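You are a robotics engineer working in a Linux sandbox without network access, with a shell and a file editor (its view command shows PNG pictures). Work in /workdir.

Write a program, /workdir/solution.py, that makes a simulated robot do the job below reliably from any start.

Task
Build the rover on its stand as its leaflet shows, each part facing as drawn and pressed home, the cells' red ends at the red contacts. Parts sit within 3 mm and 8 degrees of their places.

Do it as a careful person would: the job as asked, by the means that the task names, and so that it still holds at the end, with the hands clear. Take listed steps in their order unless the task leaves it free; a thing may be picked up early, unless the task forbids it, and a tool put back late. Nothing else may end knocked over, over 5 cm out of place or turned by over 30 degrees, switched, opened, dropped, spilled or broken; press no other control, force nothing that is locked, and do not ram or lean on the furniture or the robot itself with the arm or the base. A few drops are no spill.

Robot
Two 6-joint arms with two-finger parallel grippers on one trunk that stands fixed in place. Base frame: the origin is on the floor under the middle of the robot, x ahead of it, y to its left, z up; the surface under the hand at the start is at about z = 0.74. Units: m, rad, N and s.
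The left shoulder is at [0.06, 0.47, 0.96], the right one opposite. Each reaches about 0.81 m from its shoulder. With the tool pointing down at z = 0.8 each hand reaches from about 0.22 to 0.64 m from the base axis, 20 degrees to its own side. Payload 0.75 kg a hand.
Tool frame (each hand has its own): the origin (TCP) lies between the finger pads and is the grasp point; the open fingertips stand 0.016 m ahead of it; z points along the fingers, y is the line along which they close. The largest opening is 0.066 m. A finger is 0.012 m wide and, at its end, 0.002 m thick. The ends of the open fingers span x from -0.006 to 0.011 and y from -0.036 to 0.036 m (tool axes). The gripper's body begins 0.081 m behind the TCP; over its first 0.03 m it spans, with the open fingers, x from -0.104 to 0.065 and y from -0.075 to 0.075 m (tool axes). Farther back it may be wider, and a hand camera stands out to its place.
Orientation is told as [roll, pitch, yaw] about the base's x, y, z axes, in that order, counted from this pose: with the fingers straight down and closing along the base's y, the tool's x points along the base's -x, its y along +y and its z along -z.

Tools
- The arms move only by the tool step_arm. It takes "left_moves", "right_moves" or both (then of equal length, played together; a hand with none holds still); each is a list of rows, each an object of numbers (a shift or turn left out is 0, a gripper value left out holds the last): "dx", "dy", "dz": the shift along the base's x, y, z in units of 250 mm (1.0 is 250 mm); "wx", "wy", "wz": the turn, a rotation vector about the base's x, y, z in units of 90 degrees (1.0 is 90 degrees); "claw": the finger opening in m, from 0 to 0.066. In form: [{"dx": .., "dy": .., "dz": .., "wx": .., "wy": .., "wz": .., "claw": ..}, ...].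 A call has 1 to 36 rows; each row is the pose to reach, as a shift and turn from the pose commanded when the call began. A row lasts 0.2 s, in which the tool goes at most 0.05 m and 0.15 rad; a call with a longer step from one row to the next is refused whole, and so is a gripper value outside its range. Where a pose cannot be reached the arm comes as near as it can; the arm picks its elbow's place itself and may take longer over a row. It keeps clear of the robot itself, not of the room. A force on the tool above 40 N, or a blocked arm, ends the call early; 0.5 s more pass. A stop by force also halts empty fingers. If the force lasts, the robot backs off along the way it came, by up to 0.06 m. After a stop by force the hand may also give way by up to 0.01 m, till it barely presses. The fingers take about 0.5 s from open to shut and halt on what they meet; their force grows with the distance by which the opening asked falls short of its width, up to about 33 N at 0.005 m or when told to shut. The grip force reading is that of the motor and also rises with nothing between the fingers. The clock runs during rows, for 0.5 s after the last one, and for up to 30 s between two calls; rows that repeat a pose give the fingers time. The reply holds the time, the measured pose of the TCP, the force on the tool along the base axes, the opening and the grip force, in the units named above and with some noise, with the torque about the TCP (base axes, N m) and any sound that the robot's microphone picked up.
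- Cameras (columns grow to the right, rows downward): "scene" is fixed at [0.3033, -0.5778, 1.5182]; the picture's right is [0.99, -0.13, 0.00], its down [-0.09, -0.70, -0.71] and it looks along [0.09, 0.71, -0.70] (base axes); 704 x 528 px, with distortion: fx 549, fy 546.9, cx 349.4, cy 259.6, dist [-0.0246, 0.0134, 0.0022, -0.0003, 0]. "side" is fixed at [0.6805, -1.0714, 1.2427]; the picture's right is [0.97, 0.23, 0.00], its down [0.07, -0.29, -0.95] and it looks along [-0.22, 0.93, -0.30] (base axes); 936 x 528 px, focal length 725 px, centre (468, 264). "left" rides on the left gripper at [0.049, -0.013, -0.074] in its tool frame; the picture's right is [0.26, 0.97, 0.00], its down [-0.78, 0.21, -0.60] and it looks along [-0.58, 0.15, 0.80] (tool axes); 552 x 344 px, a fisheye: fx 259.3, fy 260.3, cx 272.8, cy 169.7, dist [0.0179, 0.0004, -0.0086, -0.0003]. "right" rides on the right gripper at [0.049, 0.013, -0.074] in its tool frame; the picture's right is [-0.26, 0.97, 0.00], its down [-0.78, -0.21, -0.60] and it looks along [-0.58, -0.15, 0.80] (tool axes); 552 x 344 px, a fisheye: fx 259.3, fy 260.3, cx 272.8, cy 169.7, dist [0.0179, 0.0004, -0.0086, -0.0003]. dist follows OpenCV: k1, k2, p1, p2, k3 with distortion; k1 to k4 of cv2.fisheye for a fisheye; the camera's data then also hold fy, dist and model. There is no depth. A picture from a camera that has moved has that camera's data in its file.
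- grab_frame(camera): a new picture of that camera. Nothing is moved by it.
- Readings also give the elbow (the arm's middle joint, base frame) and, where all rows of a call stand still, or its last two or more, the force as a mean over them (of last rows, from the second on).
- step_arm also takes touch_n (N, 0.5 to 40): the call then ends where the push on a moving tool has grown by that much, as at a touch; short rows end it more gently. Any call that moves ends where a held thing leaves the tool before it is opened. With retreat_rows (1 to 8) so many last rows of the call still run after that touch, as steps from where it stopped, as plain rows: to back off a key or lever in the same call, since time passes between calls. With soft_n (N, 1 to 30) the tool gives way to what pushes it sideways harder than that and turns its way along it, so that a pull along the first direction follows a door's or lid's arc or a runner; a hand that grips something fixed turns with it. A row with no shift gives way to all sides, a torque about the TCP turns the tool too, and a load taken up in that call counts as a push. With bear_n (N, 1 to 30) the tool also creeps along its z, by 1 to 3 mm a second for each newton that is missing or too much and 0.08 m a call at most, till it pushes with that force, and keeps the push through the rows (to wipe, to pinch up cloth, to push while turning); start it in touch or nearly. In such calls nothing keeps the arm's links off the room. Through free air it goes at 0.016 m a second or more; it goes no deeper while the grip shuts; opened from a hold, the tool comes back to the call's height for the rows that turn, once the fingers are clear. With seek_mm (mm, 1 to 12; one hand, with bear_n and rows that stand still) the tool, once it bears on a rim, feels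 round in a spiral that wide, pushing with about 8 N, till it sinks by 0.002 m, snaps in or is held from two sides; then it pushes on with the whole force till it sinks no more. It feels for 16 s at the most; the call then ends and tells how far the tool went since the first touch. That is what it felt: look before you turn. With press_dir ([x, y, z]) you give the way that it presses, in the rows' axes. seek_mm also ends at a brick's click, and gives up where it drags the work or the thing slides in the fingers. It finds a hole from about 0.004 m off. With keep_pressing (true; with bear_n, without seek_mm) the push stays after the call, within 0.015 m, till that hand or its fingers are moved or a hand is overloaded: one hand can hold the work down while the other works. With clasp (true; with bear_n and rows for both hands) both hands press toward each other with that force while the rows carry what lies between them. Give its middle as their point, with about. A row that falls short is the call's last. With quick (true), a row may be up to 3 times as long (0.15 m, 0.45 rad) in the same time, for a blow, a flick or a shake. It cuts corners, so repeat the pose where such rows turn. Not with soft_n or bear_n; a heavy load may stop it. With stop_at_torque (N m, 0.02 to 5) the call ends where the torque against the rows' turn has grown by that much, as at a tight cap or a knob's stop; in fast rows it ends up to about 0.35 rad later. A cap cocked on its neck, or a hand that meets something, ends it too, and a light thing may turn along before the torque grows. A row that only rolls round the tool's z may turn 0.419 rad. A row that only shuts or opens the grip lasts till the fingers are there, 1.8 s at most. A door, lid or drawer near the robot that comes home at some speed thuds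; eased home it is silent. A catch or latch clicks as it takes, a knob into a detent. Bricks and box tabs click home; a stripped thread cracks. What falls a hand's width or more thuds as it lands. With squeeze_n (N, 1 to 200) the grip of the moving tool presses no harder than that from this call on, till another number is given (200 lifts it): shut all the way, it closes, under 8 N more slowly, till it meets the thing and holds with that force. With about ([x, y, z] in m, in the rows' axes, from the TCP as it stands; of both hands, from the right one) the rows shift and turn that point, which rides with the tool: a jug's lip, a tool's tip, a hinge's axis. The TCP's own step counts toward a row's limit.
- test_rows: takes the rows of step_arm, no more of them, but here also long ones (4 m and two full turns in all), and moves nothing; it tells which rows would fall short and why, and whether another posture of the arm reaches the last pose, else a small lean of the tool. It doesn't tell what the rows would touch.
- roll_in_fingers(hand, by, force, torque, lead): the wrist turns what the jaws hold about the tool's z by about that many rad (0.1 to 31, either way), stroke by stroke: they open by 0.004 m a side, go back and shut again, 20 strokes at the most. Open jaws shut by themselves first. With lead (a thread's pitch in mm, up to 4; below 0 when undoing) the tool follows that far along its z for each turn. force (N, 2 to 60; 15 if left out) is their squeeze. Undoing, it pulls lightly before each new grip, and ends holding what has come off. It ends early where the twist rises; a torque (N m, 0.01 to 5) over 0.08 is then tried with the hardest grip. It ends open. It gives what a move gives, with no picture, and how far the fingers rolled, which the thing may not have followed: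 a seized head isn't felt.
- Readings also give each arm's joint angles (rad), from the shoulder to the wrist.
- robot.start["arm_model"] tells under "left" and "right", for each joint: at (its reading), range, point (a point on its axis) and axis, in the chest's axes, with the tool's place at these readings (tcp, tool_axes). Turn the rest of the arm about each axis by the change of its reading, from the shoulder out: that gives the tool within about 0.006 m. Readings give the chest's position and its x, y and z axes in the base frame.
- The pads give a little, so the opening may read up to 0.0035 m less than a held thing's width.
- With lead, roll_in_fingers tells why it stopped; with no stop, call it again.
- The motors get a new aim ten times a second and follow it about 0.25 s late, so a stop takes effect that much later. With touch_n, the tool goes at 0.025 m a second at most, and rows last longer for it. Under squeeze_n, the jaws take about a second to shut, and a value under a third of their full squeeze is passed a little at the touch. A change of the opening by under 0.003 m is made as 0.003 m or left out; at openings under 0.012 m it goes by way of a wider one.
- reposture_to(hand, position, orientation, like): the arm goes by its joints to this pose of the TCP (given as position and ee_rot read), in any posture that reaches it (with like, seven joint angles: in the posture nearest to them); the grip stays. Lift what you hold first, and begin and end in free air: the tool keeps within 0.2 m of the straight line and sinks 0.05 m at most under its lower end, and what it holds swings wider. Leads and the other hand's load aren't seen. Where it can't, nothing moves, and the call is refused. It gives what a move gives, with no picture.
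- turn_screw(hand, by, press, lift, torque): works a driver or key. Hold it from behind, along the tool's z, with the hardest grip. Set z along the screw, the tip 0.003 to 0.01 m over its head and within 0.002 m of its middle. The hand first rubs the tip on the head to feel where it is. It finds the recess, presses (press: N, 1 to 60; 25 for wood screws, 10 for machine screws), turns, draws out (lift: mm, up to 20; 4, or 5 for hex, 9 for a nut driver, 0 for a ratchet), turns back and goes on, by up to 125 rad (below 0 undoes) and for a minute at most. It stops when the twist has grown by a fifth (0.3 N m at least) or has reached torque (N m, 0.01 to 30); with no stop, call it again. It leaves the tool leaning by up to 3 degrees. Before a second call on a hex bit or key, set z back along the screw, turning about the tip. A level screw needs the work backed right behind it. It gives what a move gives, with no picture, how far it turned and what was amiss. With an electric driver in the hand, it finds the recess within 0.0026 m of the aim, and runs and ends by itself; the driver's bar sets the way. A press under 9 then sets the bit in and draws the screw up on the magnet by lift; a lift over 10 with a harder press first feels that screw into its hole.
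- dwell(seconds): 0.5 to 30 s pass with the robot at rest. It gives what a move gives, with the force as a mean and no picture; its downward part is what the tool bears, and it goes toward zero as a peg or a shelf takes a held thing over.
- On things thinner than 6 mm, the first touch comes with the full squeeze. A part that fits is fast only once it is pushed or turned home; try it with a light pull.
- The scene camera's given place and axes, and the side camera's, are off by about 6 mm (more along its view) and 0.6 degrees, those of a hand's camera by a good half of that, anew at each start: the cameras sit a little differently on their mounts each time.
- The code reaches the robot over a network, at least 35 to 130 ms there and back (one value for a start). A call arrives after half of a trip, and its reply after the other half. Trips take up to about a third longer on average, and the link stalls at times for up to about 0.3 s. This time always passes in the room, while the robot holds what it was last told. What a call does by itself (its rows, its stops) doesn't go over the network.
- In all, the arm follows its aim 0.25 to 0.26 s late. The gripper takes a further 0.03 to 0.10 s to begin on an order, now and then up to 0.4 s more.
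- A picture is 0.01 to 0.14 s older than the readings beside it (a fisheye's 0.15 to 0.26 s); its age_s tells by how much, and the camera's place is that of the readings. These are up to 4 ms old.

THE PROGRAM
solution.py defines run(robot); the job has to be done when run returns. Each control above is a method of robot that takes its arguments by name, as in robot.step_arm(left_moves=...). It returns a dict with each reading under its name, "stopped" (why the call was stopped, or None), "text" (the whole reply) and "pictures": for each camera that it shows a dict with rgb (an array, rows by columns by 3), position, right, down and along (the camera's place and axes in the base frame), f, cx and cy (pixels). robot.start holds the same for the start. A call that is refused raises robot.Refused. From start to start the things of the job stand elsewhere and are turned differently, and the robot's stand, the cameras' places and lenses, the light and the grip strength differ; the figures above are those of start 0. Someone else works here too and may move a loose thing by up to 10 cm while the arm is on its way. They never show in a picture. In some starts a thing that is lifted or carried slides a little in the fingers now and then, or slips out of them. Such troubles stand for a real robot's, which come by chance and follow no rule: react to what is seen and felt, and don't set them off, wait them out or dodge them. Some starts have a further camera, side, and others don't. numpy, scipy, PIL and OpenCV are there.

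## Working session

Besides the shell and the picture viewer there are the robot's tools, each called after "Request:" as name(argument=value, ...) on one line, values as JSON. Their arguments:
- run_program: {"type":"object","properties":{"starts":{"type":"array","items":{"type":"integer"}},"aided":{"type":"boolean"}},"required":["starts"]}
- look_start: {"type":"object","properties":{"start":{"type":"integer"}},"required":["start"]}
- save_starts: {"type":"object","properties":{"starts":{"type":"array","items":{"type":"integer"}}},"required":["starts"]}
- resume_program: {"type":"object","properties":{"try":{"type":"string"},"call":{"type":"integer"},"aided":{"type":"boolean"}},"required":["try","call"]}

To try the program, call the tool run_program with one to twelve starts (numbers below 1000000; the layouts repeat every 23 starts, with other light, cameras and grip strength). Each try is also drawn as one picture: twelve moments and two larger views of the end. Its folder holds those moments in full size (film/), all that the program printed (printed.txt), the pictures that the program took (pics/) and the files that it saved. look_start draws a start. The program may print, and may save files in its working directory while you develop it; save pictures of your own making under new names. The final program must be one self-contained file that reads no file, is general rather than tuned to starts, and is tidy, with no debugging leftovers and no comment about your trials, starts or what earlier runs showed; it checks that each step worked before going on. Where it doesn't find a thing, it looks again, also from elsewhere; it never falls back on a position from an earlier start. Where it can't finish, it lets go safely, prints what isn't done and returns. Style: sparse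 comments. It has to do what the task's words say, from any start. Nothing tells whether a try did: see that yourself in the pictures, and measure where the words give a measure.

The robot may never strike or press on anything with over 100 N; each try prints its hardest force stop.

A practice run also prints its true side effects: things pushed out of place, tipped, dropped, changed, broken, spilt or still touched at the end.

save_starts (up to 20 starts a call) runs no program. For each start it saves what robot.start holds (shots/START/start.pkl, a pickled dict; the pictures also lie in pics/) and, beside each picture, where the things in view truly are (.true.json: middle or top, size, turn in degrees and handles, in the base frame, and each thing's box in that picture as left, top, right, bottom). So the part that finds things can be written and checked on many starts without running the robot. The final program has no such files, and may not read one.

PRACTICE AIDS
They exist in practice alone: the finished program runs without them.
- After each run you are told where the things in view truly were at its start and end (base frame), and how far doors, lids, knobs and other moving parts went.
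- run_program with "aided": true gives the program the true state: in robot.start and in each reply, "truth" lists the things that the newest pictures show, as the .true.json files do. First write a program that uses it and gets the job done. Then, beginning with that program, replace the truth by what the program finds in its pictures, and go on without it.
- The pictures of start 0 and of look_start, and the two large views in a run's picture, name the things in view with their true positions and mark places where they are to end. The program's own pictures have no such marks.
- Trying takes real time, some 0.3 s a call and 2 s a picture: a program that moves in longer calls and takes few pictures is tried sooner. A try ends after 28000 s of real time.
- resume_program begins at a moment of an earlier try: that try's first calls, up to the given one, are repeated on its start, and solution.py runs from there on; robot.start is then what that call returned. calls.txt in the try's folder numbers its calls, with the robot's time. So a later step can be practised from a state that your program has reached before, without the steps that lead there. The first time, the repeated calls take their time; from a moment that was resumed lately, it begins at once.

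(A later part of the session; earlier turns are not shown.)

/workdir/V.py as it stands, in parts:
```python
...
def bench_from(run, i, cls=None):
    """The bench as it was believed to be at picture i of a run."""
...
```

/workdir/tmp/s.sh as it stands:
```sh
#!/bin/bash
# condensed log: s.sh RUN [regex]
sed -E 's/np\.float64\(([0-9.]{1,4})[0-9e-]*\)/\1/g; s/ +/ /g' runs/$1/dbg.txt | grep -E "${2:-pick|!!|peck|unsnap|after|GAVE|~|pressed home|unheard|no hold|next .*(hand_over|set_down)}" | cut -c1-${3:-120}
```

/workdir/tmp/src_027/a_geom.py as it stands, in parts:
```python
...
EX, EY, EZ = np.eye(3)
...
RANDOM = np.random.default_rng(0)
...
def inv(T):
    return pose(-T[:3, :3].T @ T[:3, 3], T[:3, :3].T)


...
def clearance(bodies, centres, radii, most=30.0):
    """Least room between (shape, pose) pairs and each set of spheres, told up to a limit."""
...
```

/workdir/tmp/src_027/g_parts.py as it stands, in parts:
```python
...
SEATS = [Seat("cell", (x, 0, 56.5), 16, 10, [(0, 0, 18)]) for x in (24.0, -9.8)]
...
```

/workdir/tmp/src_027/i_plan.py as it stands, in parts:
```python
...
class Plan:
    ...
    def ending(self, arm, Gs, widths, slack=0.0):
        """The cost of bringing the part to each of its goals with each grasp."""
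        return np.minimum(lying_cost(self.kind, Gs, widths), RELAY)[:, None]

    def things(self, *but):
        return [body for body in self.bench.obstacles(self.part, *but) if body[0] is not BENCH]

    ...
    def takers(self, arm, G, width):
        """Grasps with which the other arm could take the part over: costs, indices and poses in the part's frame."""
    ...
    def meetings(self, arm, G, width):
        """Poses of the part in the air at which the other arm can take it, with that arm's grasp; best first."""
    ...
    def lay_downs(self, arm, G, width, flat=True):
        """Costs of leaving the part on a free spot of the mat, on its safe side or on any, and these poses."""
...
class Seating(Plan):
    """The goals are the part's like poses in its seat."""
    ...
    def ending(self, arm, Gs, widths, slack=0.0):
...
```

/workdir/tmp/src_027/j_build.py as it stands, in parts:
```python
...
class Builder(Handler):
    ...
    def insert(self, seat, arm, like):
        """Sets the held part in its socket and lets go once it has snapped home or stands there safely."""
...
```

```bash
cd /workdir; tmp/s.sh 027_start96 '.' 170 | awk '$1>540 && $1<620' | head -60; cat tmp/nf.py
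```

```text
 543 c327 p78 grip lamp 0.82 gap 12.7 [-0.2 0.2 0. -0.4 -0.7 0. ] 
 548 c329 p78 eyes 261.19668549412273 98.84333215766947
 548 c331 p80 watch lamp 0.58 gap 12.7 [ 0.7 0. -1. 0.2 0.5 0. ] 
 548 c331 p80 peck lamp 0
 553 c335 p80 feel [0.8 2.2 6. ] push 9.4 [-0.3 1. 9.7]
 555 c336 p80 feel [-0.1 0.4 4.4] push -0.1 [-0.4 -0.6 0.2]
 556 c337 p80 press [-0.6 -1.2 -3.4] push 9.5 [3. 4. 9.8] 0
 558 c338 p80 press [-0.5 -1.1 -3.8] push 15.1 [ 0.9 1.4 15.4] 0
 558 c339 p80 ~ None heard: snap
 559 c339 p80 press [-0.2 -0.3 -4.6] push 22.0 [ 0.5 1.2 22.3] 1
 565 c344 p81 slid -0.5
 565 c346 p83 after lamp True 2 0.80 [ 0. 0.1 -0.1] 1.3 w [6.4 6.6] rss 484
 576 c351 p85 examine computer [2.2 2.1 1.2] [1.06] (1.87, 0.14)
 576 c351 p85 lies computer 292.6 68.0 0
 576 c351 p85 pick computer left cost 7.5 (0, 0) 30.4 [-0. 0. -1.] [35.5 0. 9.1] sunk 0.5 
 590 c361 p86 closed computer [ 0.7 -0.3] gap 29.5 of 30.4 29.0
 592 c363 p87 grip computer 1.72 gap 29.5 [-0.4 -0.3 0. 0.1 0.3 0.5] 
 592 c363 p87 next computer left [('finish', inf)]
 592 c363 p87 !! no place to leave the computer
 592 c364 p88 grip computer 1.66 gap 29.5 [ 0. -0.1 -0. 0.1 -0. 0.1] 
 592 c364 p88 next computer left [('finish', inf)]
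 592 c364 p88 !! no place to leave the computer
 592 c365 p89 grip computer 1.64 gap 29.5 [ 0.1 -0. -0. -0. -0. 0. ] 
 592 c365 p89 !! no place to leave the computer
 592 c366 p90 grip computer 1.62 gap 29.5 [ 0. -0. -0. 0. -0. -0.] 
 592 c366 p90 !! no place to leave the computer
 592 c367 p91 grip computer 1.69 gap 29.5 [ 0. 0. -0. -0.1 0.1 0. ] 
 592 c367 p91 !! no place to leave the computer
 592 c368 p92 grip computer 1.64 gap 29.5 [ 0. -0. -0. 0.1 -0. -0. ] 
 592 c368 p92 !! no place to leave the computer
 592 c369 p93 grip computer 1.60 gap 29.5 [ 0. -0. -0. -0. 0. 0.] 
 592 c369 p93 !! no place to leave the computer
 592 c370 p94 grip computer 1.68 gap 29.5 [ 0. 0. -0. 0. 0. -0.] 
 592 c370 p94 !! no place to leave the computer
 592 c371 p95 grip computer 1.64 gap 29.5 [ 0. -0. -0. -0. -0. 0.] 
 592 c371 p95 !! no place to leave the computer
 592 c372 p96 grip computer 1.68 gap 29.5 [ 0. 0. -0. 0. 0. 0.] 
 592 c372 p96 !! no place to leave the computer
 592 c373 p97 grip computer 1.68 gap 29.5 [ 0. -0. 0. -0. 0. -0.] 
 592 c373 p97 !! no place to leave the computer
 592 c374 p98 grip computer 1.69 gap 29.5 [ 0. -0. -0. 0. 0. -0.] 
 592 c374 p98 !! no place to leave the computer
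 592 c374 p98 GAVE UP computer no place to leave the computer
 605 c376 p98 ~ None heard: thud
import sys; sys.path.insert(0,'/workdir')
from V import *
L,b=bench_from(sys.argv[1],int(sys.argv[2])); part=[p for p in b.parts if p.holder][0]; arm=part.holder; part.width=55.4
seat=[s for s in SEATS if not any(p.seat is s for p in b.parts)][0]
for k in range(4):
    plan=Seating(b,part,seat); G=inv(part.grip)
    for cost,T in plan.relays(arm,G,part.width)[:2]:
        q=arm.joints(shifted(T,30*EZ)@G); t=time.time(); r=b.route(arm,q)
        print('%.1f'%cost,T[:3,3],'q',arm.q,q,'room',b.room(arm,arm.q[None]),b.room(arm,q[None]),r is not None and len(r),'%.1fs'%(time.time()-t))
```

```bash
cd /workdir; cat > tmp/ld.py <<'E'
import sys; sys.path.insert(0,'/workdir')
from V import *
L,b=bench_from(sys.argv[1],int(sys.argv[2])); part=[p for p in b.parts if p.holder][0]; arm=part.holder; part.width=30.4
seat=[s for s in SEATS if not any(p.seat is s for p in b.parts)][0]
plan=Seating(b,part,seat); G=inv(part.grip)
print('shoulder',arm.chain.shoulder, 'radius',part.shape.radius,'grip',G)
for p in b.parts:
    if p.T is not None and not p.seat: print(p.name,p.middle)
kind=part.kind; inset=max(part.shape.radius-25,0)
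spots=RANDOM.uniform((inset-165,inset-360,0),(250,360-inset,0),(900,3))
free=clearance(plan.things(),spots[:,None]+np.outer((5,40),EZ),np.ones(2),80)>part.shape.radius+8
print(free.sum()); print(spots[free][:,:2].round().astype(int).tolist())
for flat in (True,False):
    c,Ts=plan.lay_downs(arm,G,part.width,flat); print(flat,len(c),c.min(initial=np.inf))
print('direct',plan.ending(arm,G[None],np.array([part.width]),1.5))
print('takers',plan.takers(arm,G,part.width)[0][:5])
print('meet',len(plan.meetings(arm,G,part.width)))
E
OMP_NUM_THREADS=1 python tmp/ld.py 027_start96 87
```

```text
shoulder [-348.17  537.78  220.1 ] radius 51.84724814898705 grip [[ 1.    0.   -0.   34.46]
 [ 0.   -1.    0.    0.  ]
 [-0.    0.   -1.   20.38]
 [ 0.    0.    0.    1.  ]]
computer [-107.88  258.85   16.12]
heat sink [ 19.2  153.99   8.58]
motor board [ 247.78 -306.96   12.17]
scanner [-116.23 -110.12   18.75]
bumper [ -51.84 -161.45   10.66]
range sensor [ -48.9  -274.19    8.49]
mast [ -81.84 -353.03   10.48]
wheel [ 92.2 171.   31.7]
wheel [ 92.2 217.   31.7]
wheel [ 92.2 263.   31.7]
wheel [ 92.2 309.   31.7]
8
[[209, -220], [194, -245], [190, -242], [216, -231], [234, -224], [230, -211], [209, -231], [188, -208]]
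True 0 inf
False 0 inf
direct [[inf]]
takers []
meet 0
```

View /workdir/runs/027_start96/film.png

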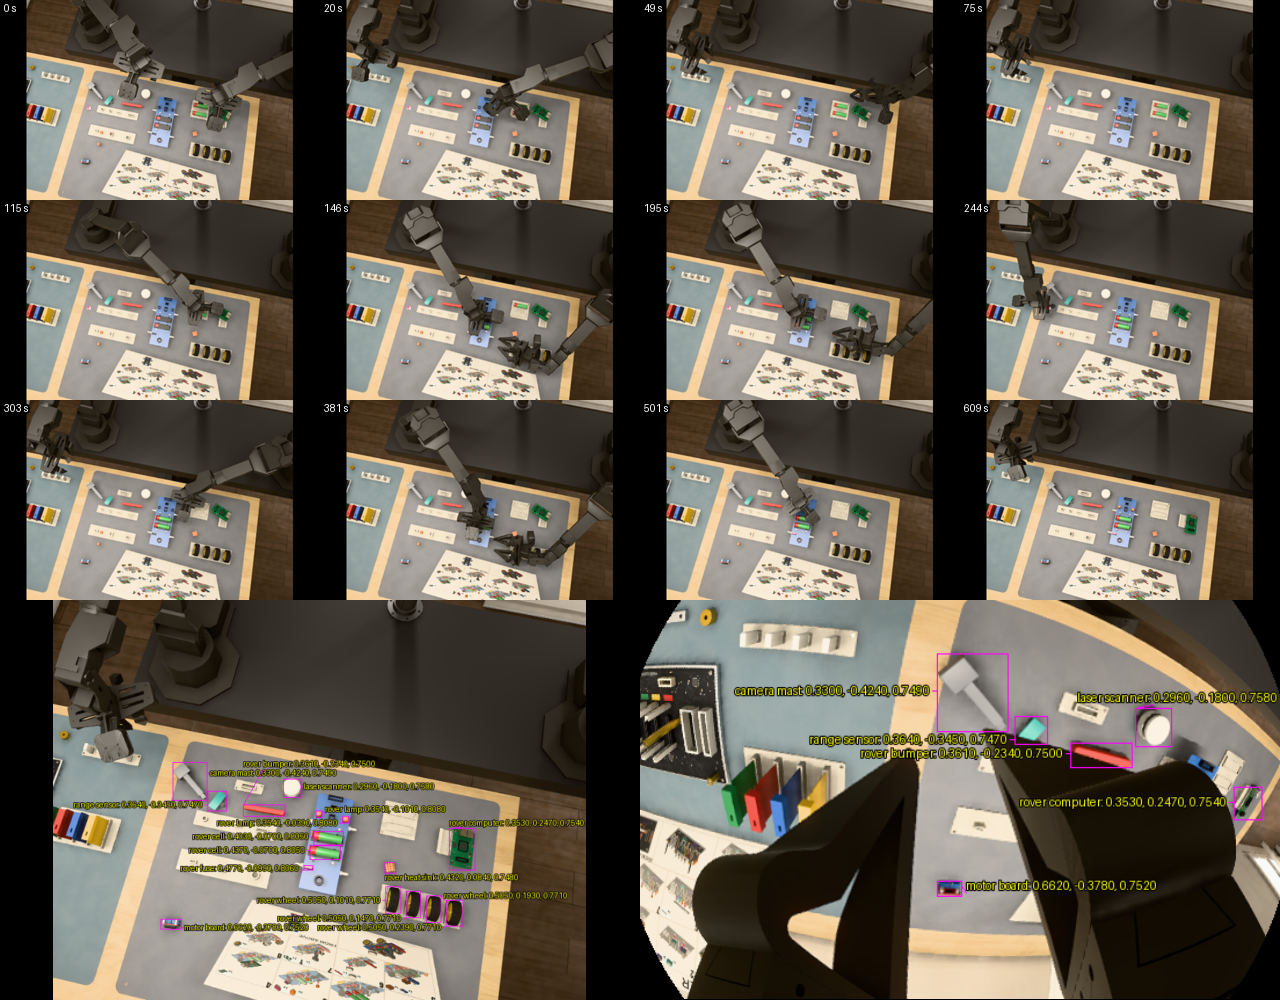

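```bash
cd /workdir; tmp/s.sh 027_start95 'mast|bumper|stroke' 150 | grep -v -E "feel|press |eyes|watch" | head -50; echo; tmp/s.sh 027_start101 'mast|range|stroke' 150 | grep -v -E "feel|press |eyes|watch" | awk '$1>1080 && $1<1740'
```

```text
 74 c40 p17 identify bumper [ 72. -124. 15.] [1.3 1.3] 4
 74 c40 p17 identify mast [204. 20. 5.] [0.7 0.6] 4
 74 c40 p17 identify mast [24. 56. 5.] [0. 0.] 4
 74 c40 p17 identify mast [80. 52. 5.] [0. 0.] 4
 74 c40 p17 identify mast [-16. 52. 5.] [0.1 0. ] 4
 74 c40 p17 identify mast [144. -8. 5.] [0.9 0.8] 4
 102 c44 p19 examine mast [1. 0.8 0.7] [0.75] (2.22, 0.05)
 102 c44 p19 rake mast [188.5 0.5 9.8] [(None, 25.0), ('bumper', 24.6)]
 115 c48 p21 examine bumper [1.4 1.4 1.1] [1.10] (1.37, 0.14)
 115 c48 p21 pick bumper right cost 12.5 (0, 0) 12.0 [ 0. 0.7 -0.7] [ -0. -37. 17.] sunk 0.3 
 129 c59 p22 closed bumper [-0.4 0.7] gap 10.9 of 12.0 33.2
 131 c61 p23 grip bumper 1.14 gap 10.9 [ 1.7 -0.2 -0.5 0.4 1.4 -1.8] 
 131 c61 p23 next bumper right [('stroke', 11.4), ('hand_over', 25.3)]
 138 c64 p24 grip bumper 1.08 gap 10.9 [-1.4 -1.3 -0.3 2.9 -1.9 2.4] 
 147 c72 p24 stroke bumper right [-50. 86.6 0. ] height 0.0
 167 c81 p26 examine mast [1. 0.8 0.7] [0.70] (7.35, 0.11)
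 175 c84 p27 grip bumper 1.20 gap 10.9 [ 1.4 -0.2 0.9 0.6 3.7 2.3] 
 875 c564 p132 examine bumper [1.8 1.7 1.6] [1.49] (5.21, 0.95)
 875 c564 p132 lies bumper 320.7 94.6 0
 875 c564 p132 pick bumper right cost 8.6 (0, 0) 12.0 [ 1. -0.3 0. ] [-3. 33. 14.] sunk -0.5 
 892 c575 p133 closed bumper [ 0.4 -0.5] gap 12.1 of 12.0 32.8
 894 c577 p134 grip bumper 1.30 gap 12.1 [-1.9 0.2 -0.9 -0.8 -2. -0.4] 
 894 c577 p134 next bumper right [('finish', inf), ('hand_over', 8.7)]
 904 c580 p135 grip bumper 1.28 gap 11.8 [-0.1 -0.2 -0.3 -1.3 4. 0.3] 
 920 c591 p136 closed bumper [0.1 0.6] gap 10.9 of 12.0 33.4
 929 c596 p137 grip bumper 1.02 gap 10.9 [-1.7 -0.2 -0.7 -1.5 3. -0.3] 
 929 c596 p137 next bumper left [('finish', 0.5)]
 942 c600 p138 grip bumper 1.03 gap 10.9 [ 0.5 1.3 0. -3.8 -1.1 1.3] 
 947 c604 p140 peck bumper 0
 990 c635 p144 after bumper True 2 1.28 [-0.4 -0.4 0.9] 1.4 w [6.5 7.8] rss 519
1112 c719 p161 examine mast [1.1 0.9 0.8] [0.85] (0.81, 0.01)
1112 c719 p161 lies mast 237.6 87.7 0
1112 c719 p161 !! the mast can't be reached
1120 c723 p163 examine mast [1.1 0.9 0.9] [0.87] (1.15, 0.03)
1120 c723 p163 lies mast 237.0 88.3 0
1120 c723 p163 !! the mast can't be reached
1130 c727 p165 examine mast [1.2 0.8 0.8] [0.81] (0.86, 0.02)
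1130 c727 p165 lies mast 237.6 87.7 0
1130 c727 p165 !! the mast can't be reached
1138 c731 p167 examine mast [1.1 0.9 0.9] [0.91] (0.97, 0.02)
1138 c731 p167 lies mast 236.9 88.4 0
1138 c731 p167 rake mast [139.2 80.9 9.6] [(None, 25.0)]
1138 c731 p167 !! the mast can't be reached
1148 c735 p169 examine mast [1.1 0.8 0.8] [0.82] (1.66, 0.04)
1148 c735 p169 lies mast 237.6 87.5 0
1148 c735 p169 rake mast [139.9 80.6 9.1] [(None, 25.0)]
1148 c735 p169 !! the mast can't be reached
1156 c739 p171 examine mast [1.1 0.9 0.9] [0.88] (0.47, 0.06)
1156 c739 p171 lies mast 237.5 88.3 0
1156 c739 p171 rake mast [139.8 81. 9.5] [(None, 25.0)]

1088 c680 p154 examine range sensor [1.4 1.3 1.1] [1.14] (0.87, 0.01)
1088 c680 p154 lies range sensor 252.2 133.3 0
1088 c680 p154 rake range sensor [152.9 39.7 7.4] [(None, 25.0), ('mast', 17.9)]
1106 c686 p156 examine mast [1.1 0.9 0.8] [0.83] (0.77, 0.07)
1106 c686 p156 pick mast right cost 20.1 (0, 12) 34.0 [-1. 0. -0.3] [ 0. 0. 93.] sunk 0.0 
1128 c701 p157 closed mast [-0.7 -0.4] gap 35.9 of 34.0 30.5
1129 c703 p158 grip mast 0.49 gap 35.9 [-1.2 -2.4 -3.6 1.9 -3. 1.4] 
1134 c705 p159 grip mast 0.54 gap 35.9 [ 1.1 -0.8 -0.1 3. -0.3 -0.3] 
1144 c712 p159 !! the mast sat askew in the fingers
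1149 c716 p161 examine mast [0.9 0.7 0.6] [0.69] (6.02, 0.10)
1149 c716 p161 pick mast right cost 17.5 (0, 0) 14.0 [-1. 0. 0.] [ 0. 0. 55.5] sunk -0.0 
1168 c727 p162 closed mast [ 0.2 -0.1] gap 12.9 of 14.0 32.9
1170 c729 p163 grip mast 0.54 gap 12.9 [-1.2 -0.4 -1.9 1.9 1.6 -0. ] 
1170 c729 p163 next mast right [('stroke', inf), ('hand_over', 19.2), ('set_down', 20.6)]
1175 c731 p164 grip mast 1.03 gap 12.9 [ 1.2 1.2 -3.5 -0.3 3.3 0.4] 
1189 c741 p165 closed mast [0.2 0.2] gap 32.8 of 34.0 33.0
1197 c746 p166 grip mast 1.02 gap 32.8 [ 1.5 -0.1 -0.5 -0.3 2.1 -0.1] 
1197 c746 p166 next mast left [('stroke', 11.3), ('hand_over', 25.0)]
1208 c749 p167 grip mast 0.95 gap 32.8 [-0.9 0.1 1.2 0.4 -0.8 0.4] 
1213 c753 p167 stroke mast left [ 33.6 125.6 0. ] height 1.0
1233 c761 p169 examine range sensor [0.2 0.2 0.1] [0.10] (8.09, 0.13)
1250 c765 p170 examine range sensor [0.2 0.1 0.1] [0.13] (6.67, 0.04)
1250 c765 p170 !! the range sensor isn't where it was seen
1309 c792 p182 identify range sensor [-52. 28. 30.] [0.1 0. ] 2
1353 c812 p191 identify range sensor [-52. 28. 30.] [0. 0.] 3
1388 c830 p200 identify range sensor [184. 164. 15.] [1.2 1.2] 3
1396 c833 p201 grip mast 0.81 gap 32.8 [-0.1 0.4 0. 0.6 0.4 0.8] 
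1430 c861 p203 examine range sensor [1.3 1.3 1.2] [1.06] (0.90, 0.08)
1430 c861 p203 lies range sensor 321.9 130.1 0
1430 c861 p203 rake range sensor [185.5 158. 7.4] [(None, 25.0), ('mast', 7.9)]
1443 c865 p205 examine mast [0.9 0.7 0.5] [0.47] (16.7, 0.64)
1443 c865 p205 pick mast left cost 7.2 (0, 0) 34.0 [ 0.9 0. -0.5] [-1. 0. 93.6] sunk -0.6 
1462 c877 p206 closed mast [1.3 0.9] gap 32.8 of 34.0 32.8
1464 c879 p207 grip mast 0.80 gap 32.8 [-0.2 0.2 -0.1 0.2 -0.7 -0.2] 
1464 c879 p207 next mast left [('stroke', 6.5)]
1472 c882 p208 grip mast 0.83 gap 32.8 [ 0.8 0.1 1.1 -0.4 1. 0.2] 
1480 c889 p208 stroke mast left [ 0. 130. 0.] height -0.4
1499 c897 p210 examine range sensor [0. 0. 0.] [0.00] (24.1, 3.06)
1505 c899 p211 examine range sensor [0. 0. 0.] [0.01] (23.7, 2.62)
1505 c899 p211 !! the range sensor isn't where it was seen
1523 c907 p214 identify range sensor [213.5 264. 5. ] [1.2 1.2] 3
1529 c909 p215 grip mast 0.77 gap 32.8 [-0.2 0.7 -0.1 -0.8 -0.7 -0.1] 
1546 c920 p217 examine range sensor [1.3 1.3 1.2] [1.17] (2.07, 0.08)
1552 c923 p218 examine range sensor [1.3 1.3 1.3] [1.05] (1.46, 0.03)
1552 c923 p218 lies range sensor 402.4 151.1 0
1552 c923 p218 pick range sensor left cost 8.4 (0, 0) 10.0 [-0.9 0. 0.5] [2.1 0. 4.2] sunk -0.5 
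1573 c938 p219 closed range sensor [ 2.9 -0.5] gap 9.0 of 10.0 32.6
1575 c940 p220 grip range sensor 1.42 gap 9.0 [ 2.2 0.1 0.1 -0.3 -1.3 0.3] 
1575 c940 p220 next range sensor left [('finish', inf), ('hand_over', 7.9)]
1581 c942 p221 grip range sensor 1.56 gap 9.0 [-0.1 0. 0.2 -0.2 1. -0.2] 
1597 c955 p222 closed range sensor [-0.1 0.4] gap 43.7 of 45.0 33.2
1606 c960 p223 grip range sensor 1.04 gap 43.7 [ 0.6 -0. -0.2 -0.4 0.6 -0.2] 
1606 c960 p223 next range sensor right [('finish', 0.2)]
1616 c963 p224 grip range sensor 0.71 gap 43.7 [ 0.2 -0. -0.2 0. -0.1 0.1] 
1622 c967 p226 peck range sensor 0
1657 c994 p230 after range sensor True 1 0.81 [-0.1 -0.2 -0.4] 0.8 w [4.6] rss 626
1668 c999 p232 examine mast [0.5 0.5 0.5] [0.50] (3.89, 3.03)
1674 c1001 p233 examine mast [0.3 0.3 0.3] [0.27] (6.35, 3.03)
1674 c1001 p233 lies mast 257.1 97.4 0
1674 c1001 p233 pick mast left cost 9.4 (0, 0) 34.0 [-0.9 0. -0.5] [ 1. 0. 98.6] sunk -2.7 
1684 c1005 p234 !! the mast isn't where it was seen
1692 c1009 p236 examine mast [0.1 0.1 0.1] [0.09] (11.4, 0.13)
1705 c1013 p237 examine mast [0.1 0.1 0.1] [0.08] (24.3, 0.58)
1705 c1013 p237 !! the mast isn't where it was seen
1719 c1019 p240 identify mast [152.2 13.6 5. ] [1.2 1. ] 3
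1728 c1023 p242 examine mast [1.3 0.7 0.7] [0.71] (1.79, 0.04)
1728 c1023 p242 lies mast 260.9 150.2 0
1728 c1023 p242 rake mast [182.9 2.1 13.1] [(None, 25.0)]
1728 c1023 p242 !! the mast can't be reached
1738 c1027 p244 examine mast [1.3 0.8 0.7] [0.76] (0.66, 0.04)
1738 c1027 p244 lies mast 261.1 150.2 0
1738 c1027 p244 rake mast [183. 2.1 12.9] [(None, 25.0)]
1738 c1027 p244 !! the mast can't be reached
```

```bash
cd /workdir; cat src/h_search.py; grep -n "def clearance" -A32 src/a_geom.py
```

```text
# ---------------------------------------------------------------- finding parts

LOOKOUTS = [(-90, 110), (-90, 300), (150, 320), (170, 120), (-90, -130), (-70, -340), (190, -340), (190, -130)]
FAINTEST = 0.25
ABOUT_FACE = pose(R=rot(np.pi * EZ))


class Missing(Trouble):
    """A part isn't where it was thought to be."""

    def __init__(self, part, why):
        super().__init__(f"the {part.name} {why}")
        self.part = part


def next_door(points):
    return points[..., 1] < MAT[0, 1] - 10


def visibility(picture, points):
    pixels = picture.project(points)
    return np.mean(picture.inside(pixels) & (sample(picture.backdrop[0], pixels) > np.linalg.norm(points - picture.T[:3, 3], axis=1) - 12))


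def facing(part, T, pictures):
    """How much pictures speak for the mast's lens being where pose T has it rather than on the head's other side."""
    total = 0.0
    for picture in pictures if part.name == "mast" else ():
        eye, spots = picture.T[:3, 3], apply(T, RANDOM.uniform((-18, -14, 77), (18, 14, 99), (600, 3)))
        light, shown = picture.tones(sample(picture.smooth, picture.project(spots)))[:, 0], picture.inside(picture.project(spots))
        hits = [cast([(part.shape, A)] + picture.bodies, eye, unit(spots - eye)) for A in (T, T @ ABOUT_FACE)]
        colours = [np.where(shown & (colour >= 0), np.take(COLOUR_NAMES, colour), "") for _, colour, _, _ in hits]
        head = light[(colours[0] == "grey") & (colours[1] == "grey")]
        for k, sign in enumerate((1, -1)):
            lens = light[(colours[k] == "black") & (hits[k][3] == 0) & np.isin(colours[1 - k], ("grey", "mat"))]
            if len(lens) > 5 and len(head) > 30 and np.median(head) > -0.8:
                total += sign * min(len(lens) / 30, 1) * np.clip((np.median(head) - np.median(lens)) / 0.35 - 1, -1, 1)
    return total


class Chart:
    """Gathers the hints of several pictures on a grid between two corners of the bench."""

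    def __init__(self, pictures, easel, corners):
        z, x, y = np.meshgrid((5, 15, 30, 66, 92), *(np.arange(low, high, 4.0) for low, high in zip(*corners)), indexing="ij")
        self.pictures, self.points, self.size, self.rays = pictures, np.c_[x.ravel(), y.ravel(), z.ravel()], z.shape, []
        index = np.flatnonzero((np.abs(self.points[:, :2]) < (125, 60)).all(1) | (self.points[:, 2] < 50))
        index = index[clearance(easel, self.points[index, None] * (1, 1, 0), np.zeros(1), 5) > 4]
        self.weight = np.full(len(self.points), 0.4)
        for picture in pictures:
            pixels, reach = picture.project(self.points[index]), np.linalg.norm(self.points[index] - picture.T[:3, 3], axis=1)
            shown = picture.inside(pixels) & (sample(picture.backdrop[0], pixels) > reach - 15) & (picture.focal[0] / reach > 0.45)
            self.rays.append((index[shown], pixels[shown], np.minimum(picture.focal[0] / reach[shown], 1)))
            self.weight[index[shown]] += self.rays[-1][2]

    def spots(self, kind, taken):
        """Places where the pictures agree on a kind's colours, or on unexplained edges; best first."""
        value, points = np.zeros(len(self.points)), self.points
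        for picture, (index, pixels, weight) in zip(self.pictures, self.rays):
            hint = picture.hint(kind.keys)
            for shape, T in taken:
                corners = picture.project(apply(T, shape.vertices))
                if picture.inside(corners).any() and np.ptp(corners, axis=0).max() < 400:
                    outline = cv2.convexHull(corners.round().astype(np.int32))
                    cv2.polylines(cv2.fillConvexPoly(hint, outline, 0), [outline], True, 0, 7)
            value[index] += weight * np.sqrt(sample(hint, pixels))
        value = (value / self.weight) ** 2 * (1 - points[:, 2] / 400)
        value = np.ravel([cv2.GaussianBlur(layer, (0, 0), kind.shape.radius / 16 + 0.3) for layer in value.reshape(self.size)])
        value[(np.abs(points[:, 1]) > 398) | (points[:, 0] < -192)] *= 0.35
        if not kind.keys:
            # Without a colour to go by, a part can't be told from the things of the next station.
            value[next_door(points)] = 0
        found, top = [], value.max()
        while len(found) < (6 if kind.keys else 10) and value.max() > max(0.15 * top, 0.003):
            found.append(points[value.argmax()])
            value[np.linalg.norm(points[:, :2] - found[-1][:2], axis=1) < min(kind.shape.radius + 8, 38)] = 0
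        return found


class Finder(Bench):
    """Finds the parts and keeps track of them."""

    def refreshed(self, picture, *but):
        return picture.posed(picture.T, self.bodies(*but) + picture.hands)

    def witnesses(self, pictures, spot, part):
        """The pictures that show a spot best, with all else that is known drawn in."""
        points = spot + sphere_points(30) * (1, 1, 0.2) * part.shape.radius
        worth = [visibility(p, points) ** 2 * p.focal[0] / np.linalg.norm(spot - p.T[:3, 3]) for p in pictures]
        return [self.refreshed(pictures[k], part) for k in np.argsort(worth)[:-5:-1] if worth[k] > 0.25 * max(worth)]

    def identify(self, part, chart):
        """Searches a chart's pictures for a part; gives the support for the place found."""
        kind, pictures, best = part.kind, chart.pictures, 0.12
        taken = [(other.shape, other.T) for other in self.parts if other.T is not None and not other.holder] + part.dismissed
        for T in RACKED.get(part.name, ()):
            spot = apply(T, part.shape.middle)
            views = self.witnesses(pictures, spot, part)
            if views and all(apart(T, other)[0] > 15 for _, other in taken) and kind.scorer(views, spot, 10)(T[None], 3)[0] > FAINTEST:
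                part.T = T
                return 1.0
        for spot in chart.spots(kind, taken):
            views = self.witnesses(pictures, spot, part)
            if views:
                Ts, scores = kind.guesses(kind.scorer(views, spot, 35), spot, 4 + part.shape.radius / 4)
                scores *= (1 if len(views) > 1 else 0.8) * (0.5 if next_door(spot) else 1)
                if scores[0] > best:
                    part.T, best = Ts[0], scores[0]
                dbg("identify", part.name, spot, scores[:2], len(views))
            if best > 0.8:
                break
        return best

    def confirm(self, part, chart, support):
        """Takes a close look where a part was seen only faintly, and at the next likeliest places if it isn't there."""
        for _ in range(3):
            if part.T is None or support > 0.55:
                return
            try:
                return self.examine(part)
            except Missing:
                part.T = None
                support = self.identify(part, chart)
        part.T = part.T if support > 0.55 else None

    def lost(self):
        return sorted((part for part in self.parts if part.T is None and not part.holder), key=lambda part: list(KINDS).index(part.name))

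    def observer(self, spot, distance, **wishes):
        """Brings the hand that has the better view of a spot there."""
        costs = [self.viewpoints(arm, spot, distance, **wishes)[1][0] + 1.5 * self.parked(arm) + 100 * bool(arm.load) for arm in self.arms]
        arm = self.arms[np.argmin(costs)]
        self.park(self.other(arm))
        self.go_to_view(arm, spot, distance, **wishes)
        return arm

    def survey(self, near=None, pictures=()):
        """Looks for the parts whose place isn't known: round a spot first, then all over the bench."""
        rounds = [(LOOKOUTS, 75, MAT), (np.array(LOOKOUTS[::-1]) * 1.1 + (15, 0), 55, TABLE)]
        if near is not None:
            near = np.clip(near[:2], *MAT)
            rounds.insert(0, (near + np.outer((-1, 1), (0, 40)), 65, np.clip(near + np.outer((-1, 1), (180, 180)), *TABLE)))
        margin, self.margin = self.margin, 45
        for spots, elevation, corners in rounds:
            pictures = list(pictures)
            for spot in spots:
                try:
                    arm = self.observer(np.r_[spot, 10], 290, elevation=elevation, unlike=[p.T[:3, 3] for p in pictures[-1:]])
                    pictures.append(self.look(arm))
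                except Trouble:
                    continue
            for arm in self.arms:
                self.park(arm)
            chart = Chart(pictures + [self.overview()], self.easel, corners)
            for part, support in [(part, self.identify(part, chart)) for part in self.lost()]:
                self.confirm(part, chart, support)
            if not self.lost():
                break
        self.margin = margin

    def search(self, parts):
        """Looks everywhere for one of these parts, also where they were ruled out."""
        for part in parts:
            part.dismissed = []
        self.survey()
        if all(part.T is None for part in parts):
            raise Trouble(f"no {parts[0].name} is in sight")

    def examine(self, part):
        """Looks at a loose part from close by and fixes its pose."""
        spot, views, scores = part.middle, [], [0]
        for elevation in (70, 45, 50):
            try:
                arm = self.observer(spot, 120 + part.shape.radius, elevation=elevation, unlike=[p.T[:3, 3] for p in views], but=[part])
            except Trouble:
                continue
            views.append(self.look(arm, part))
            if elevation < 70:
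                Ts, scores = part.kind.guesses(part.kind.scorer(views, spot, 20), spot, 6, [part.T])
                rival = [s for T, s in zip(Ts, scores) if part.kind.gap(Ts[0], T)[1] > 25 * DEG]
                dbg("examine", part.name, scores[:3], rival[:1], part.kind.gap(part.T, Ts[0]))
                if scores[0] > 0.5 and max(rival, default=0) < 0.9 * scores[0]:
                    break
        if scores[0] < (0.85 if next_door(spot) else 0.4 if part.kind.keys else 0.28):
            part.dismissed = part.dismissed[-2:] + [(part.shape, part.T)]
            raise Missing(part, "isn't where it was seen")
        part.T = fit_edges(part.shape, Ts[0], [(p, p.bodies) for p in views], belief(4, 6), (6, 4, 2), gap=2, slack=0.8)[0]
        part.facing = facing(part, part.T, views)
        dbg("facing %.1f" % part.facing) if part.name == "mast" else 0
        if part.facing < -0.5:
            part.facing = 0.0
            part.T = self.match(part, part.T @ ABOUT_FACE, views, 3, 4)[0]
        self.walls[0] = NEXT_STATION, pose(min(part.middle[1] + 450, 0) * EY)

    def sunk(self, part):
        """How far a part seems to lie below or above what it stands on, where that is an error of sight."""
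        feet = apply(part.T, part.kind.corners)
        feet = feet[feet[:, 2] < feet[:, 2].min() + 1]
        gaps = np.array([cast(self.bodies(part), foot + 4.5 * EZ, -EZ[None])[0][0] - 4.5 for foot in feet])
        gaps = gaps[gaps < 2.5]
        return np.median(gaps) if len(gaps) else min(feet[0, 2], 0)

    @staticmethod
    def match(part, T, pictures, shift, turn, R=np.eye(3)):
        """A part's pose in some pictures, near T by these errors along the axes R, and the support for it."""
        shape, middle = part.shape, apply(T, part.shape.middle)
        prior, M = belief(shift, turn, R), lever(middle - T[:3, 3])
        clues = [Clues(picture, middle, shape.radius + 3 * np.max(shift)) for picture in pictures]
        support = supporter(shape, clues, 1.0 if part.kind.keys else 2.0)

        def score(Ts, spread):
            steps = np.c_[Ts[:, :3, :3] @ shape.middle + Ts[:, :3, 3] - middle, Rotation.from_matrix(Ts[:, :3, :3] @ T[:3, :3].T).as_rotvec()]
            return support(Ts, spread) - 0.01 * ((steps @ prior) * steps).sum(1)

        scale = np.array([1, 0.7, 0.5, 0.3, 0.2])
        Ts, scores = anneal(score, np.array([T] * 3), shape.middle, scale * np.max(shift), scale * np.max(turn), 50)
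        found, _, outlines = fit_edges(shape, Ts[0], [(p, p.bodies) for p in pictures], M.T @ prior @ M, (5, 3, 2), T, 2, 0.3)
        if scores[0] > FAINTEST:
            part.facing += facing(part, found, pictures)
        dbg_match(part, T, found, pictures, outlines, scores[0])
        return found, scores[0]
234:def clearance(bodies, centres, radii, most=30.0):
235-    """Least room between (shape, pose) pairs and each set of spheres, told up to a limit."""
236-    least = np.full(len(centres), float(most))
237-    for group in (radii > 12, radii <= 12):
238-        sets = np.flatnonzero(least > -10)
239-        if not group.any() or not len(sets):
240-            continue
241-        points, reach = centres[sets][:, group].reshape(-1, 3), np.tile(radii[group], len(sets))
242-        room, low, high = np.full(len(points), float(most)), points.T.copy().min(1), points.T.copy().max(1)
243-        for shape, T in bodies:
244-            middle, half = apply(T, shape.middle), np.abs(T[:3, :3]) @ shape.half
245-            if length(np.maximum(np.abs(np.clip(middle, low, high) - middle) - half, 0)) > most + radii[group].max():
246-                continue
247-            local = (points - T[:3, 3]) @ T[:3, :3]
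248-            index = np.flatnonzero(length(np.maximum(np.abs(local - shape.middle) - shape.half, 0)) <= room.clip(0) + reach)
249-            if len(index):
250-                room[index] = np.minimum(room[index], shape.distance(local[index], most + reach[index].max()) - reach[index])
251-        least[sets] = np.minimum(least[sets], room.reshape(len(sets), -1).min(1))
252-    return least
253-
254-
255-def sphere_gap(centres, radii, others, sizes):
256-    """Least room between each set of spheres and one other set."""
257-    room = np.empty(len(centres))
258-    for k in range(0, len(centres), 100):
259-        a = centres[k:k + 100]
260-        squares = (a * a).sum(2)[..., None] - 2 * a @ others.T + (others * others).sum(1)
261-        room[k:k + 100] = ((np.sqrt(np.abs(squares)) - sizes).min(2) - radii).min(1)
262-    return room
```

```bash
cd /workdir; tmp/s.sh 027_start112 '.' 150 | awk '$1>340 && $1<760' | cut -c1-130
```

```text
 346 c196 p52 grip fuse 1.29 gap 18.2 [-0.3 0.3 0.9 0.2 0.6 4.2] 
 352 c198 p52 eyes 262.9855820954613 65.97746436984814
 352 c200 p54 watch fuse 0.22 gap 4.0 [-17.1 0.3 7.8 -0.3 -34.3 -2.4] 
 359 c204 p56 watch fuse 0.13 gap 4.0 [ 1.2 0.2 -0. 0.1 2.3 -0.2] 
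 359 c204 p56 peck fuse 0
 372 c216 p56 feel [0.2 2.7 4.7] push 3.9 [-3.8 -2.2 3.3]
 373 c217 p56 feel [0.2 1.6 4.3] push 9.5 [2.4 2.1 8.9]
 377 c218 p56 feel [-0. -0.4 4.1] push 7.2 [-1.2 2.4 6.6]
 378 c219 p56 press [-1.7 0.2 -1.5] push 16.0 [-1.7 -1.8 15.4] 0
 380 c220 p56 press [-1.6 0.2 -1.6] push 20.5 [ 4.5 4. 19.9] 0
 381 c221 p56 press [-1.6 0.2 -1.6] push 23.8 [ 0.3 -0.4 23.2] 0
 383 c222 p56 press [-1.6 0.1 -1.9] push 32.8 [ 5.3 2.3 32.2] 0
 386 c223 p56 press [-1.7 0.3 -2. ] push 29.4 [-1.6 0.4 28.8] 0
 388 c224 p56 press [-1.7 0.3 -2.1] push 33.3 [ 4.9 2.6 32.7] 0
 392 c225 p56 press [-1.8 0.4 -2.4] push 33.7 [ 5.2 2.9 33.1] 0
 401 c229 p56 eyes 263.788368930821 42.41870601573056
 401 c230 p57 slid 0.4
 401 c231 p58 watch fuse -0.11 gap 4.0 [-1.9 0.1 0.8 -0.2 3.4 -0.1] 
 401 c231 p58 unsnapped fuse [-2.6 1.1 4. 1.5 1.2 -1.3]
 412 c235 p58 eyes 264.76626196867625 56.41100252539458
 412 c237 p60 watch fuse 0.18 gap 4.0 [ 0.8 -0.6 -1.9 -0.4 5.5 -0.3] 
 416 c240 p62 watch fuse 0.18 gap 4.0 [ 0.4 -0.8 0.7 -0.7 4.1 -0.2] 
 418 c243 p64 watch fuse 0.21 gap 4.0 [-0.1 1.1 0.6 -0.3 0.3 0.5] 
 418 c243 p64 peck fuse 1
 428 c253 p64 feel [-0.1 -0.6 8.6] push 3.6 [-4.3 -3.5 2. ]
 430 c254 p64 feel [ 0.5 -0. 8. ] push 8.2 [ 0. -0.1 6.6]
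 434 c255 p64 feel [ 0.2 -0.9 7.9] push 14.7 [ 0.3 -0.2 13.1]
 437 c256 p64 feel [-1. -1. 8.4] push 2.7 [-2.5 -2.1 1.1]
 441 c257 p64 feel [-0.9 -1. 8.2] push 12.4 [ 1.8 1.2 10.8]
 445 c258 p64 feel [-1.1 -0.9 8.3] push 8.3 [-1.7 -2.9 6.7]
 454 c261 p64 eyes 264.79702874858566 36.024686467664466
 454 c263 p66 watch fuse -0.03 gap 4.0 [-0.4 -0.1 1.2 -1.4 0.1 0.6] 
 454 c263 p66 unsnapped fuse [-2.2 -3.3 7.1 -0.2 0.6 -0.5]
 464 c267 p66 eyes 265.10495334045913 65.6803280882948
 464 c269 p68 watch fuse 0.17 gap 4.0 [-0.2 0.2 -0.3 0.1 -1.8 -0.7] 
 464 c269 p68 peck fuse 2
 471 c275 p68 feel [ 0. -0.4 8.5] push 6.9 [-1.7 -1.3 6.9]
 473 c276 p68 feel [-0.4 -0.4 8.2] push 1.5 [-4.3 -3. 1.5]
 476 c277 p68 feel [-0.9 -0.9 7.7] push 8.2 [-2.4 -1.7 8.2]
 480 c278 p68 feel [-1.3 -2.3 7.6] push 5.0 [-0.2 -0.4 5. ]
 484 c279 p68 feel [-0.9 -1.3 7.3] push 5.9 [-3.3 -4.4 5.9]
 488 c280 p68 feel [-1.1 -1.9 7. ] push 10.4 [-0.3 1.4 10.4]
 492 c282 p68 eyes 264.90274649700876 49.542834681585354
 492 c284 p70 watch fuse 0.14 gap 4.0 [ 0.4 -0.2 -1.1 -0.3 -1.3 0.2] 
 492 c284 p70 unsnapped fuse [-2.6 -1.6 8.3 0.5 -0.6 -1.1]
 495 c285 p70 !! the fuse doesn't go in
 495 c286 p71 grip fuse 0.08 gap 4.0 [ 0.1 0.7 0. -0.1 0.3 0.1] 
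 495 c286 p71 next fuse right [('finish', 1.3)]
 510 c290 p72 grip fuse 0.13 gap 4.0 [-0.1 0.7 -0.1 -0. 0.8 0. ] 
 516 c292 p72 eyes 207.3819332359206 92.96262160765659
 516 c294 p74 watch fuse 0.32 gap 4.0 [ 2.3 1.2 0.8 -1.5 9.5 -0.3] 
 520 c297 p76 watch fuse 0.35 gap 4.0 [ 0.7 -1.4 0.8 -0.7 3.5 -0. ] 
 523 c300 p78 watch fuse 0.27 gap 4.0 [-2.5 -0.8 1.4 -0.1 -6.9 -1.8] 
 523 c300 p78 peck fuse 0
 534 c311 p78 feel [0.1 0.4 7.3] push 6.6 [1.7 0.5 6.5]
 536 c312 p78 feel [0.3 0.3 7.2] push 10.6 [ 4.1 2.7 10.5]
 540 c313 p78 feel [ 1.2 -0.6 7.5] push 2.4 [-3. -1.7 2.3]
 543 c314 p78 feel [ 1.2 -1.4 7. ] push 9.7 [-1.6 -2.2 9.6]
 547 c315 p78 feel [-3.4 0.4 5.8] push 11.2 [ 2.4 -0.5 11.1]
 551 c316 p78 feel [-1.9 -0.2 6.2] push 9.3 [-0.8 1. 9.2]
 559 c319 p78 eyes 206.3229266177265 72.76014216468383
 559 c321 p80 watch fuse 0.10 gap 4.0 [-1.8 4.5 0.3 -0.1 0.4 -0.2] 
 559 c321 p80 unsnapped fuse [-4. -3.9 5.7 0.7 0. -0.5]
 575 c326 p80 eyes 207.87829595409002 86.83159183293012
 575 c328 p82 watch fuse 0.00 gap 4.0 [ 1.3 1. -1.9 0.9 -0.8 0.4] 
 575 c328 p82 peck fuse 1
 580 c332 p82 feel [-0.9 1.1 6.1] push 3.8 [-6.2 -3.4 4.1]
 582 c333 p82 feel [-0.6 1.2 6. ] push 10.2 [ 4.4 3.5 10.5]
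 585 c334 p82 feel [ 5.4 -5.4 2.2] push 0.1 [1.1 0.6 0.4]
 598 c337 p82 eyes 208.20745466371557 70.39306939141257
 598 c339 p84 watch fuse 0.06 gap 4.0 [-0.6 -2.1 1.1 0.3 -1.2 0.7] 
 598 c339 p84 unsnapped fuse [ 5. -5.7 2.1 -0. -0.3 -0.4]
 615 c344 p84 eyes 207.0981647980032 86.0425426795203
 615 c346 p86 watch fuse 0.03 gap 4.0 [ 2.7 -5.6 -1.6 0.6 3.2 0.4] 
 615 c346 p86 peck fuse 2
 620 c350 p86 feel [ 0.4 -0.3 6.4] push 3.8 [-6.6 -2.9 3.4]
 621 c351 p86 feel [ 0.1 -0.2 6.3] push 8.2 [-1.1 -2.1 7.8]
 625 c352 p86 feel [-0.2 -0.3 5.8] push 13.5 [ 5.4 2.3 13.1]
 629 c353 p86 feel [ 0.1 -0.4 5.8] push 3.1 [-4.7 -2. 2.7]
 633 c354 p86 feel [-0.1 -1.6 5.1] push 9.9 [ 0. -0.7 9.5]
 637 c355 p86 feel [-1.9 -1. 4.9] push 13.3 [ 4. 1.2 12.9]
 638 c356 p86 press [ 0.4 -0. -0.3] push 13.3 [ 0.6 -0.3 12.9] 0
 639 c357 p86 press [ 1.5 -0.6 -1.5] push 15.4 [-1.4 -0.7 15. ] 0
 641 c358 p86 press [ 4.1 -0.7 -4.4] push 20.8 [ 9.3 5. 20.4] 0
 642 c359 p86 press [ 6.2 -0.3 -8.1] push 20.0 [ 5.2 3.8 19.6] 0
 657 c364 p86 eyes 209.81693788911963 71.08920684589093
 657 c365 p87 slid -0.8
 657 c366 p88 watch fuse 0.09 gap 4.0 [-1.2 -1.4 -3.6 -0.2 -3.5 -4.3] 
 657 c366 p88 unsnapped fuse [ 8.8 1. 5.4 1.7 -1.1 -1.3]
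 660 c367 p88 !! the fuse doesn't go in
 660 c368 p89 grip fuse 0.09 gap 4.0 [-0.1 -2.9 -0. -0. 0.1 -0. ] 
 671 c372 p90 grip fuse 0.23 gap 4.0 [ 1.3 -2.9 0.4 -0. -0.6 0.1] 
 684 c382 p92 examine fuse [1. 0.7 0.7] [0.67] (20.4, 1.58)
 684 c382 p92 lies fuse 212.1 93.1 0
 684 c382 p92 pick fuse right cost 2.4 (0, 0) 5.0 [-0. -0.7 -0.7] [ 0. 0. 17.] sunk 0.3 
 697 c391 p93 closed fuse [ 0.5 -0.5] gap 4.0 of 5.0 32.9
 699 c393 p94 grip fuse 0.74 gap 4.0 [ 0.6 -0.1 0.3 -0.2 1.1 0. ] 
 699 c393 p94 next fuse right [('finish', 1.0)]
 706 c396 p95 grip fuse 0.64 gap 4.0 [-0.4 -0.2 0.3 1.1 0.6 -0.6] 
 712 c398 p95 eyes 164.47899243758462 121.74980711336163
 712 c400 p97 watch fuse 0.62 gap 4.0 [ 0.3 0.1 -1.1 0.5 -2.3 -0.2] 
 712 c400 p97 peck fuse 0
 724 c411 p97 feel [0.6 1.2 5.9] push 5.0 [ 0. -1.3 5.8]
 725 c412 p97 feel [0.7 1.2 5.7] push 4.1 [0. 1.2 4.9]
 729 c413 p97 feel [0.6 0. 4. ] push 6.9 [-2.7 1.8 7.7]
 730 c414 p97 press [ 0.1 0.2 -1.2] push 11.8 [-2.1 -1.5 12.6] 0
 730 c415 p97 ~ None heard: snap
 732 c415 p97 press [-0.4 0.1 -4. ] push 12.8 [ 4.3 0.4 13.6] 1
 738 c420 p98 slid -0.0
 738 c422 p100 after fuse True 2 0.63 [ 0. 0.3 -0.3] 1.0 w [5.2 5. ] rss 459
 750 c427 p102 examine lamp [1. 1. 1.] [0.65] (0.34, 0.02)
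 750 c427 p102 lies lamp 172.3 0.3 0
 750 c427 p102 pick lamp right cost 0.4 (0, 0) 14.0 [-0. -0. -1.] [ 0. 0. 15.2] sunk -0.2 
```

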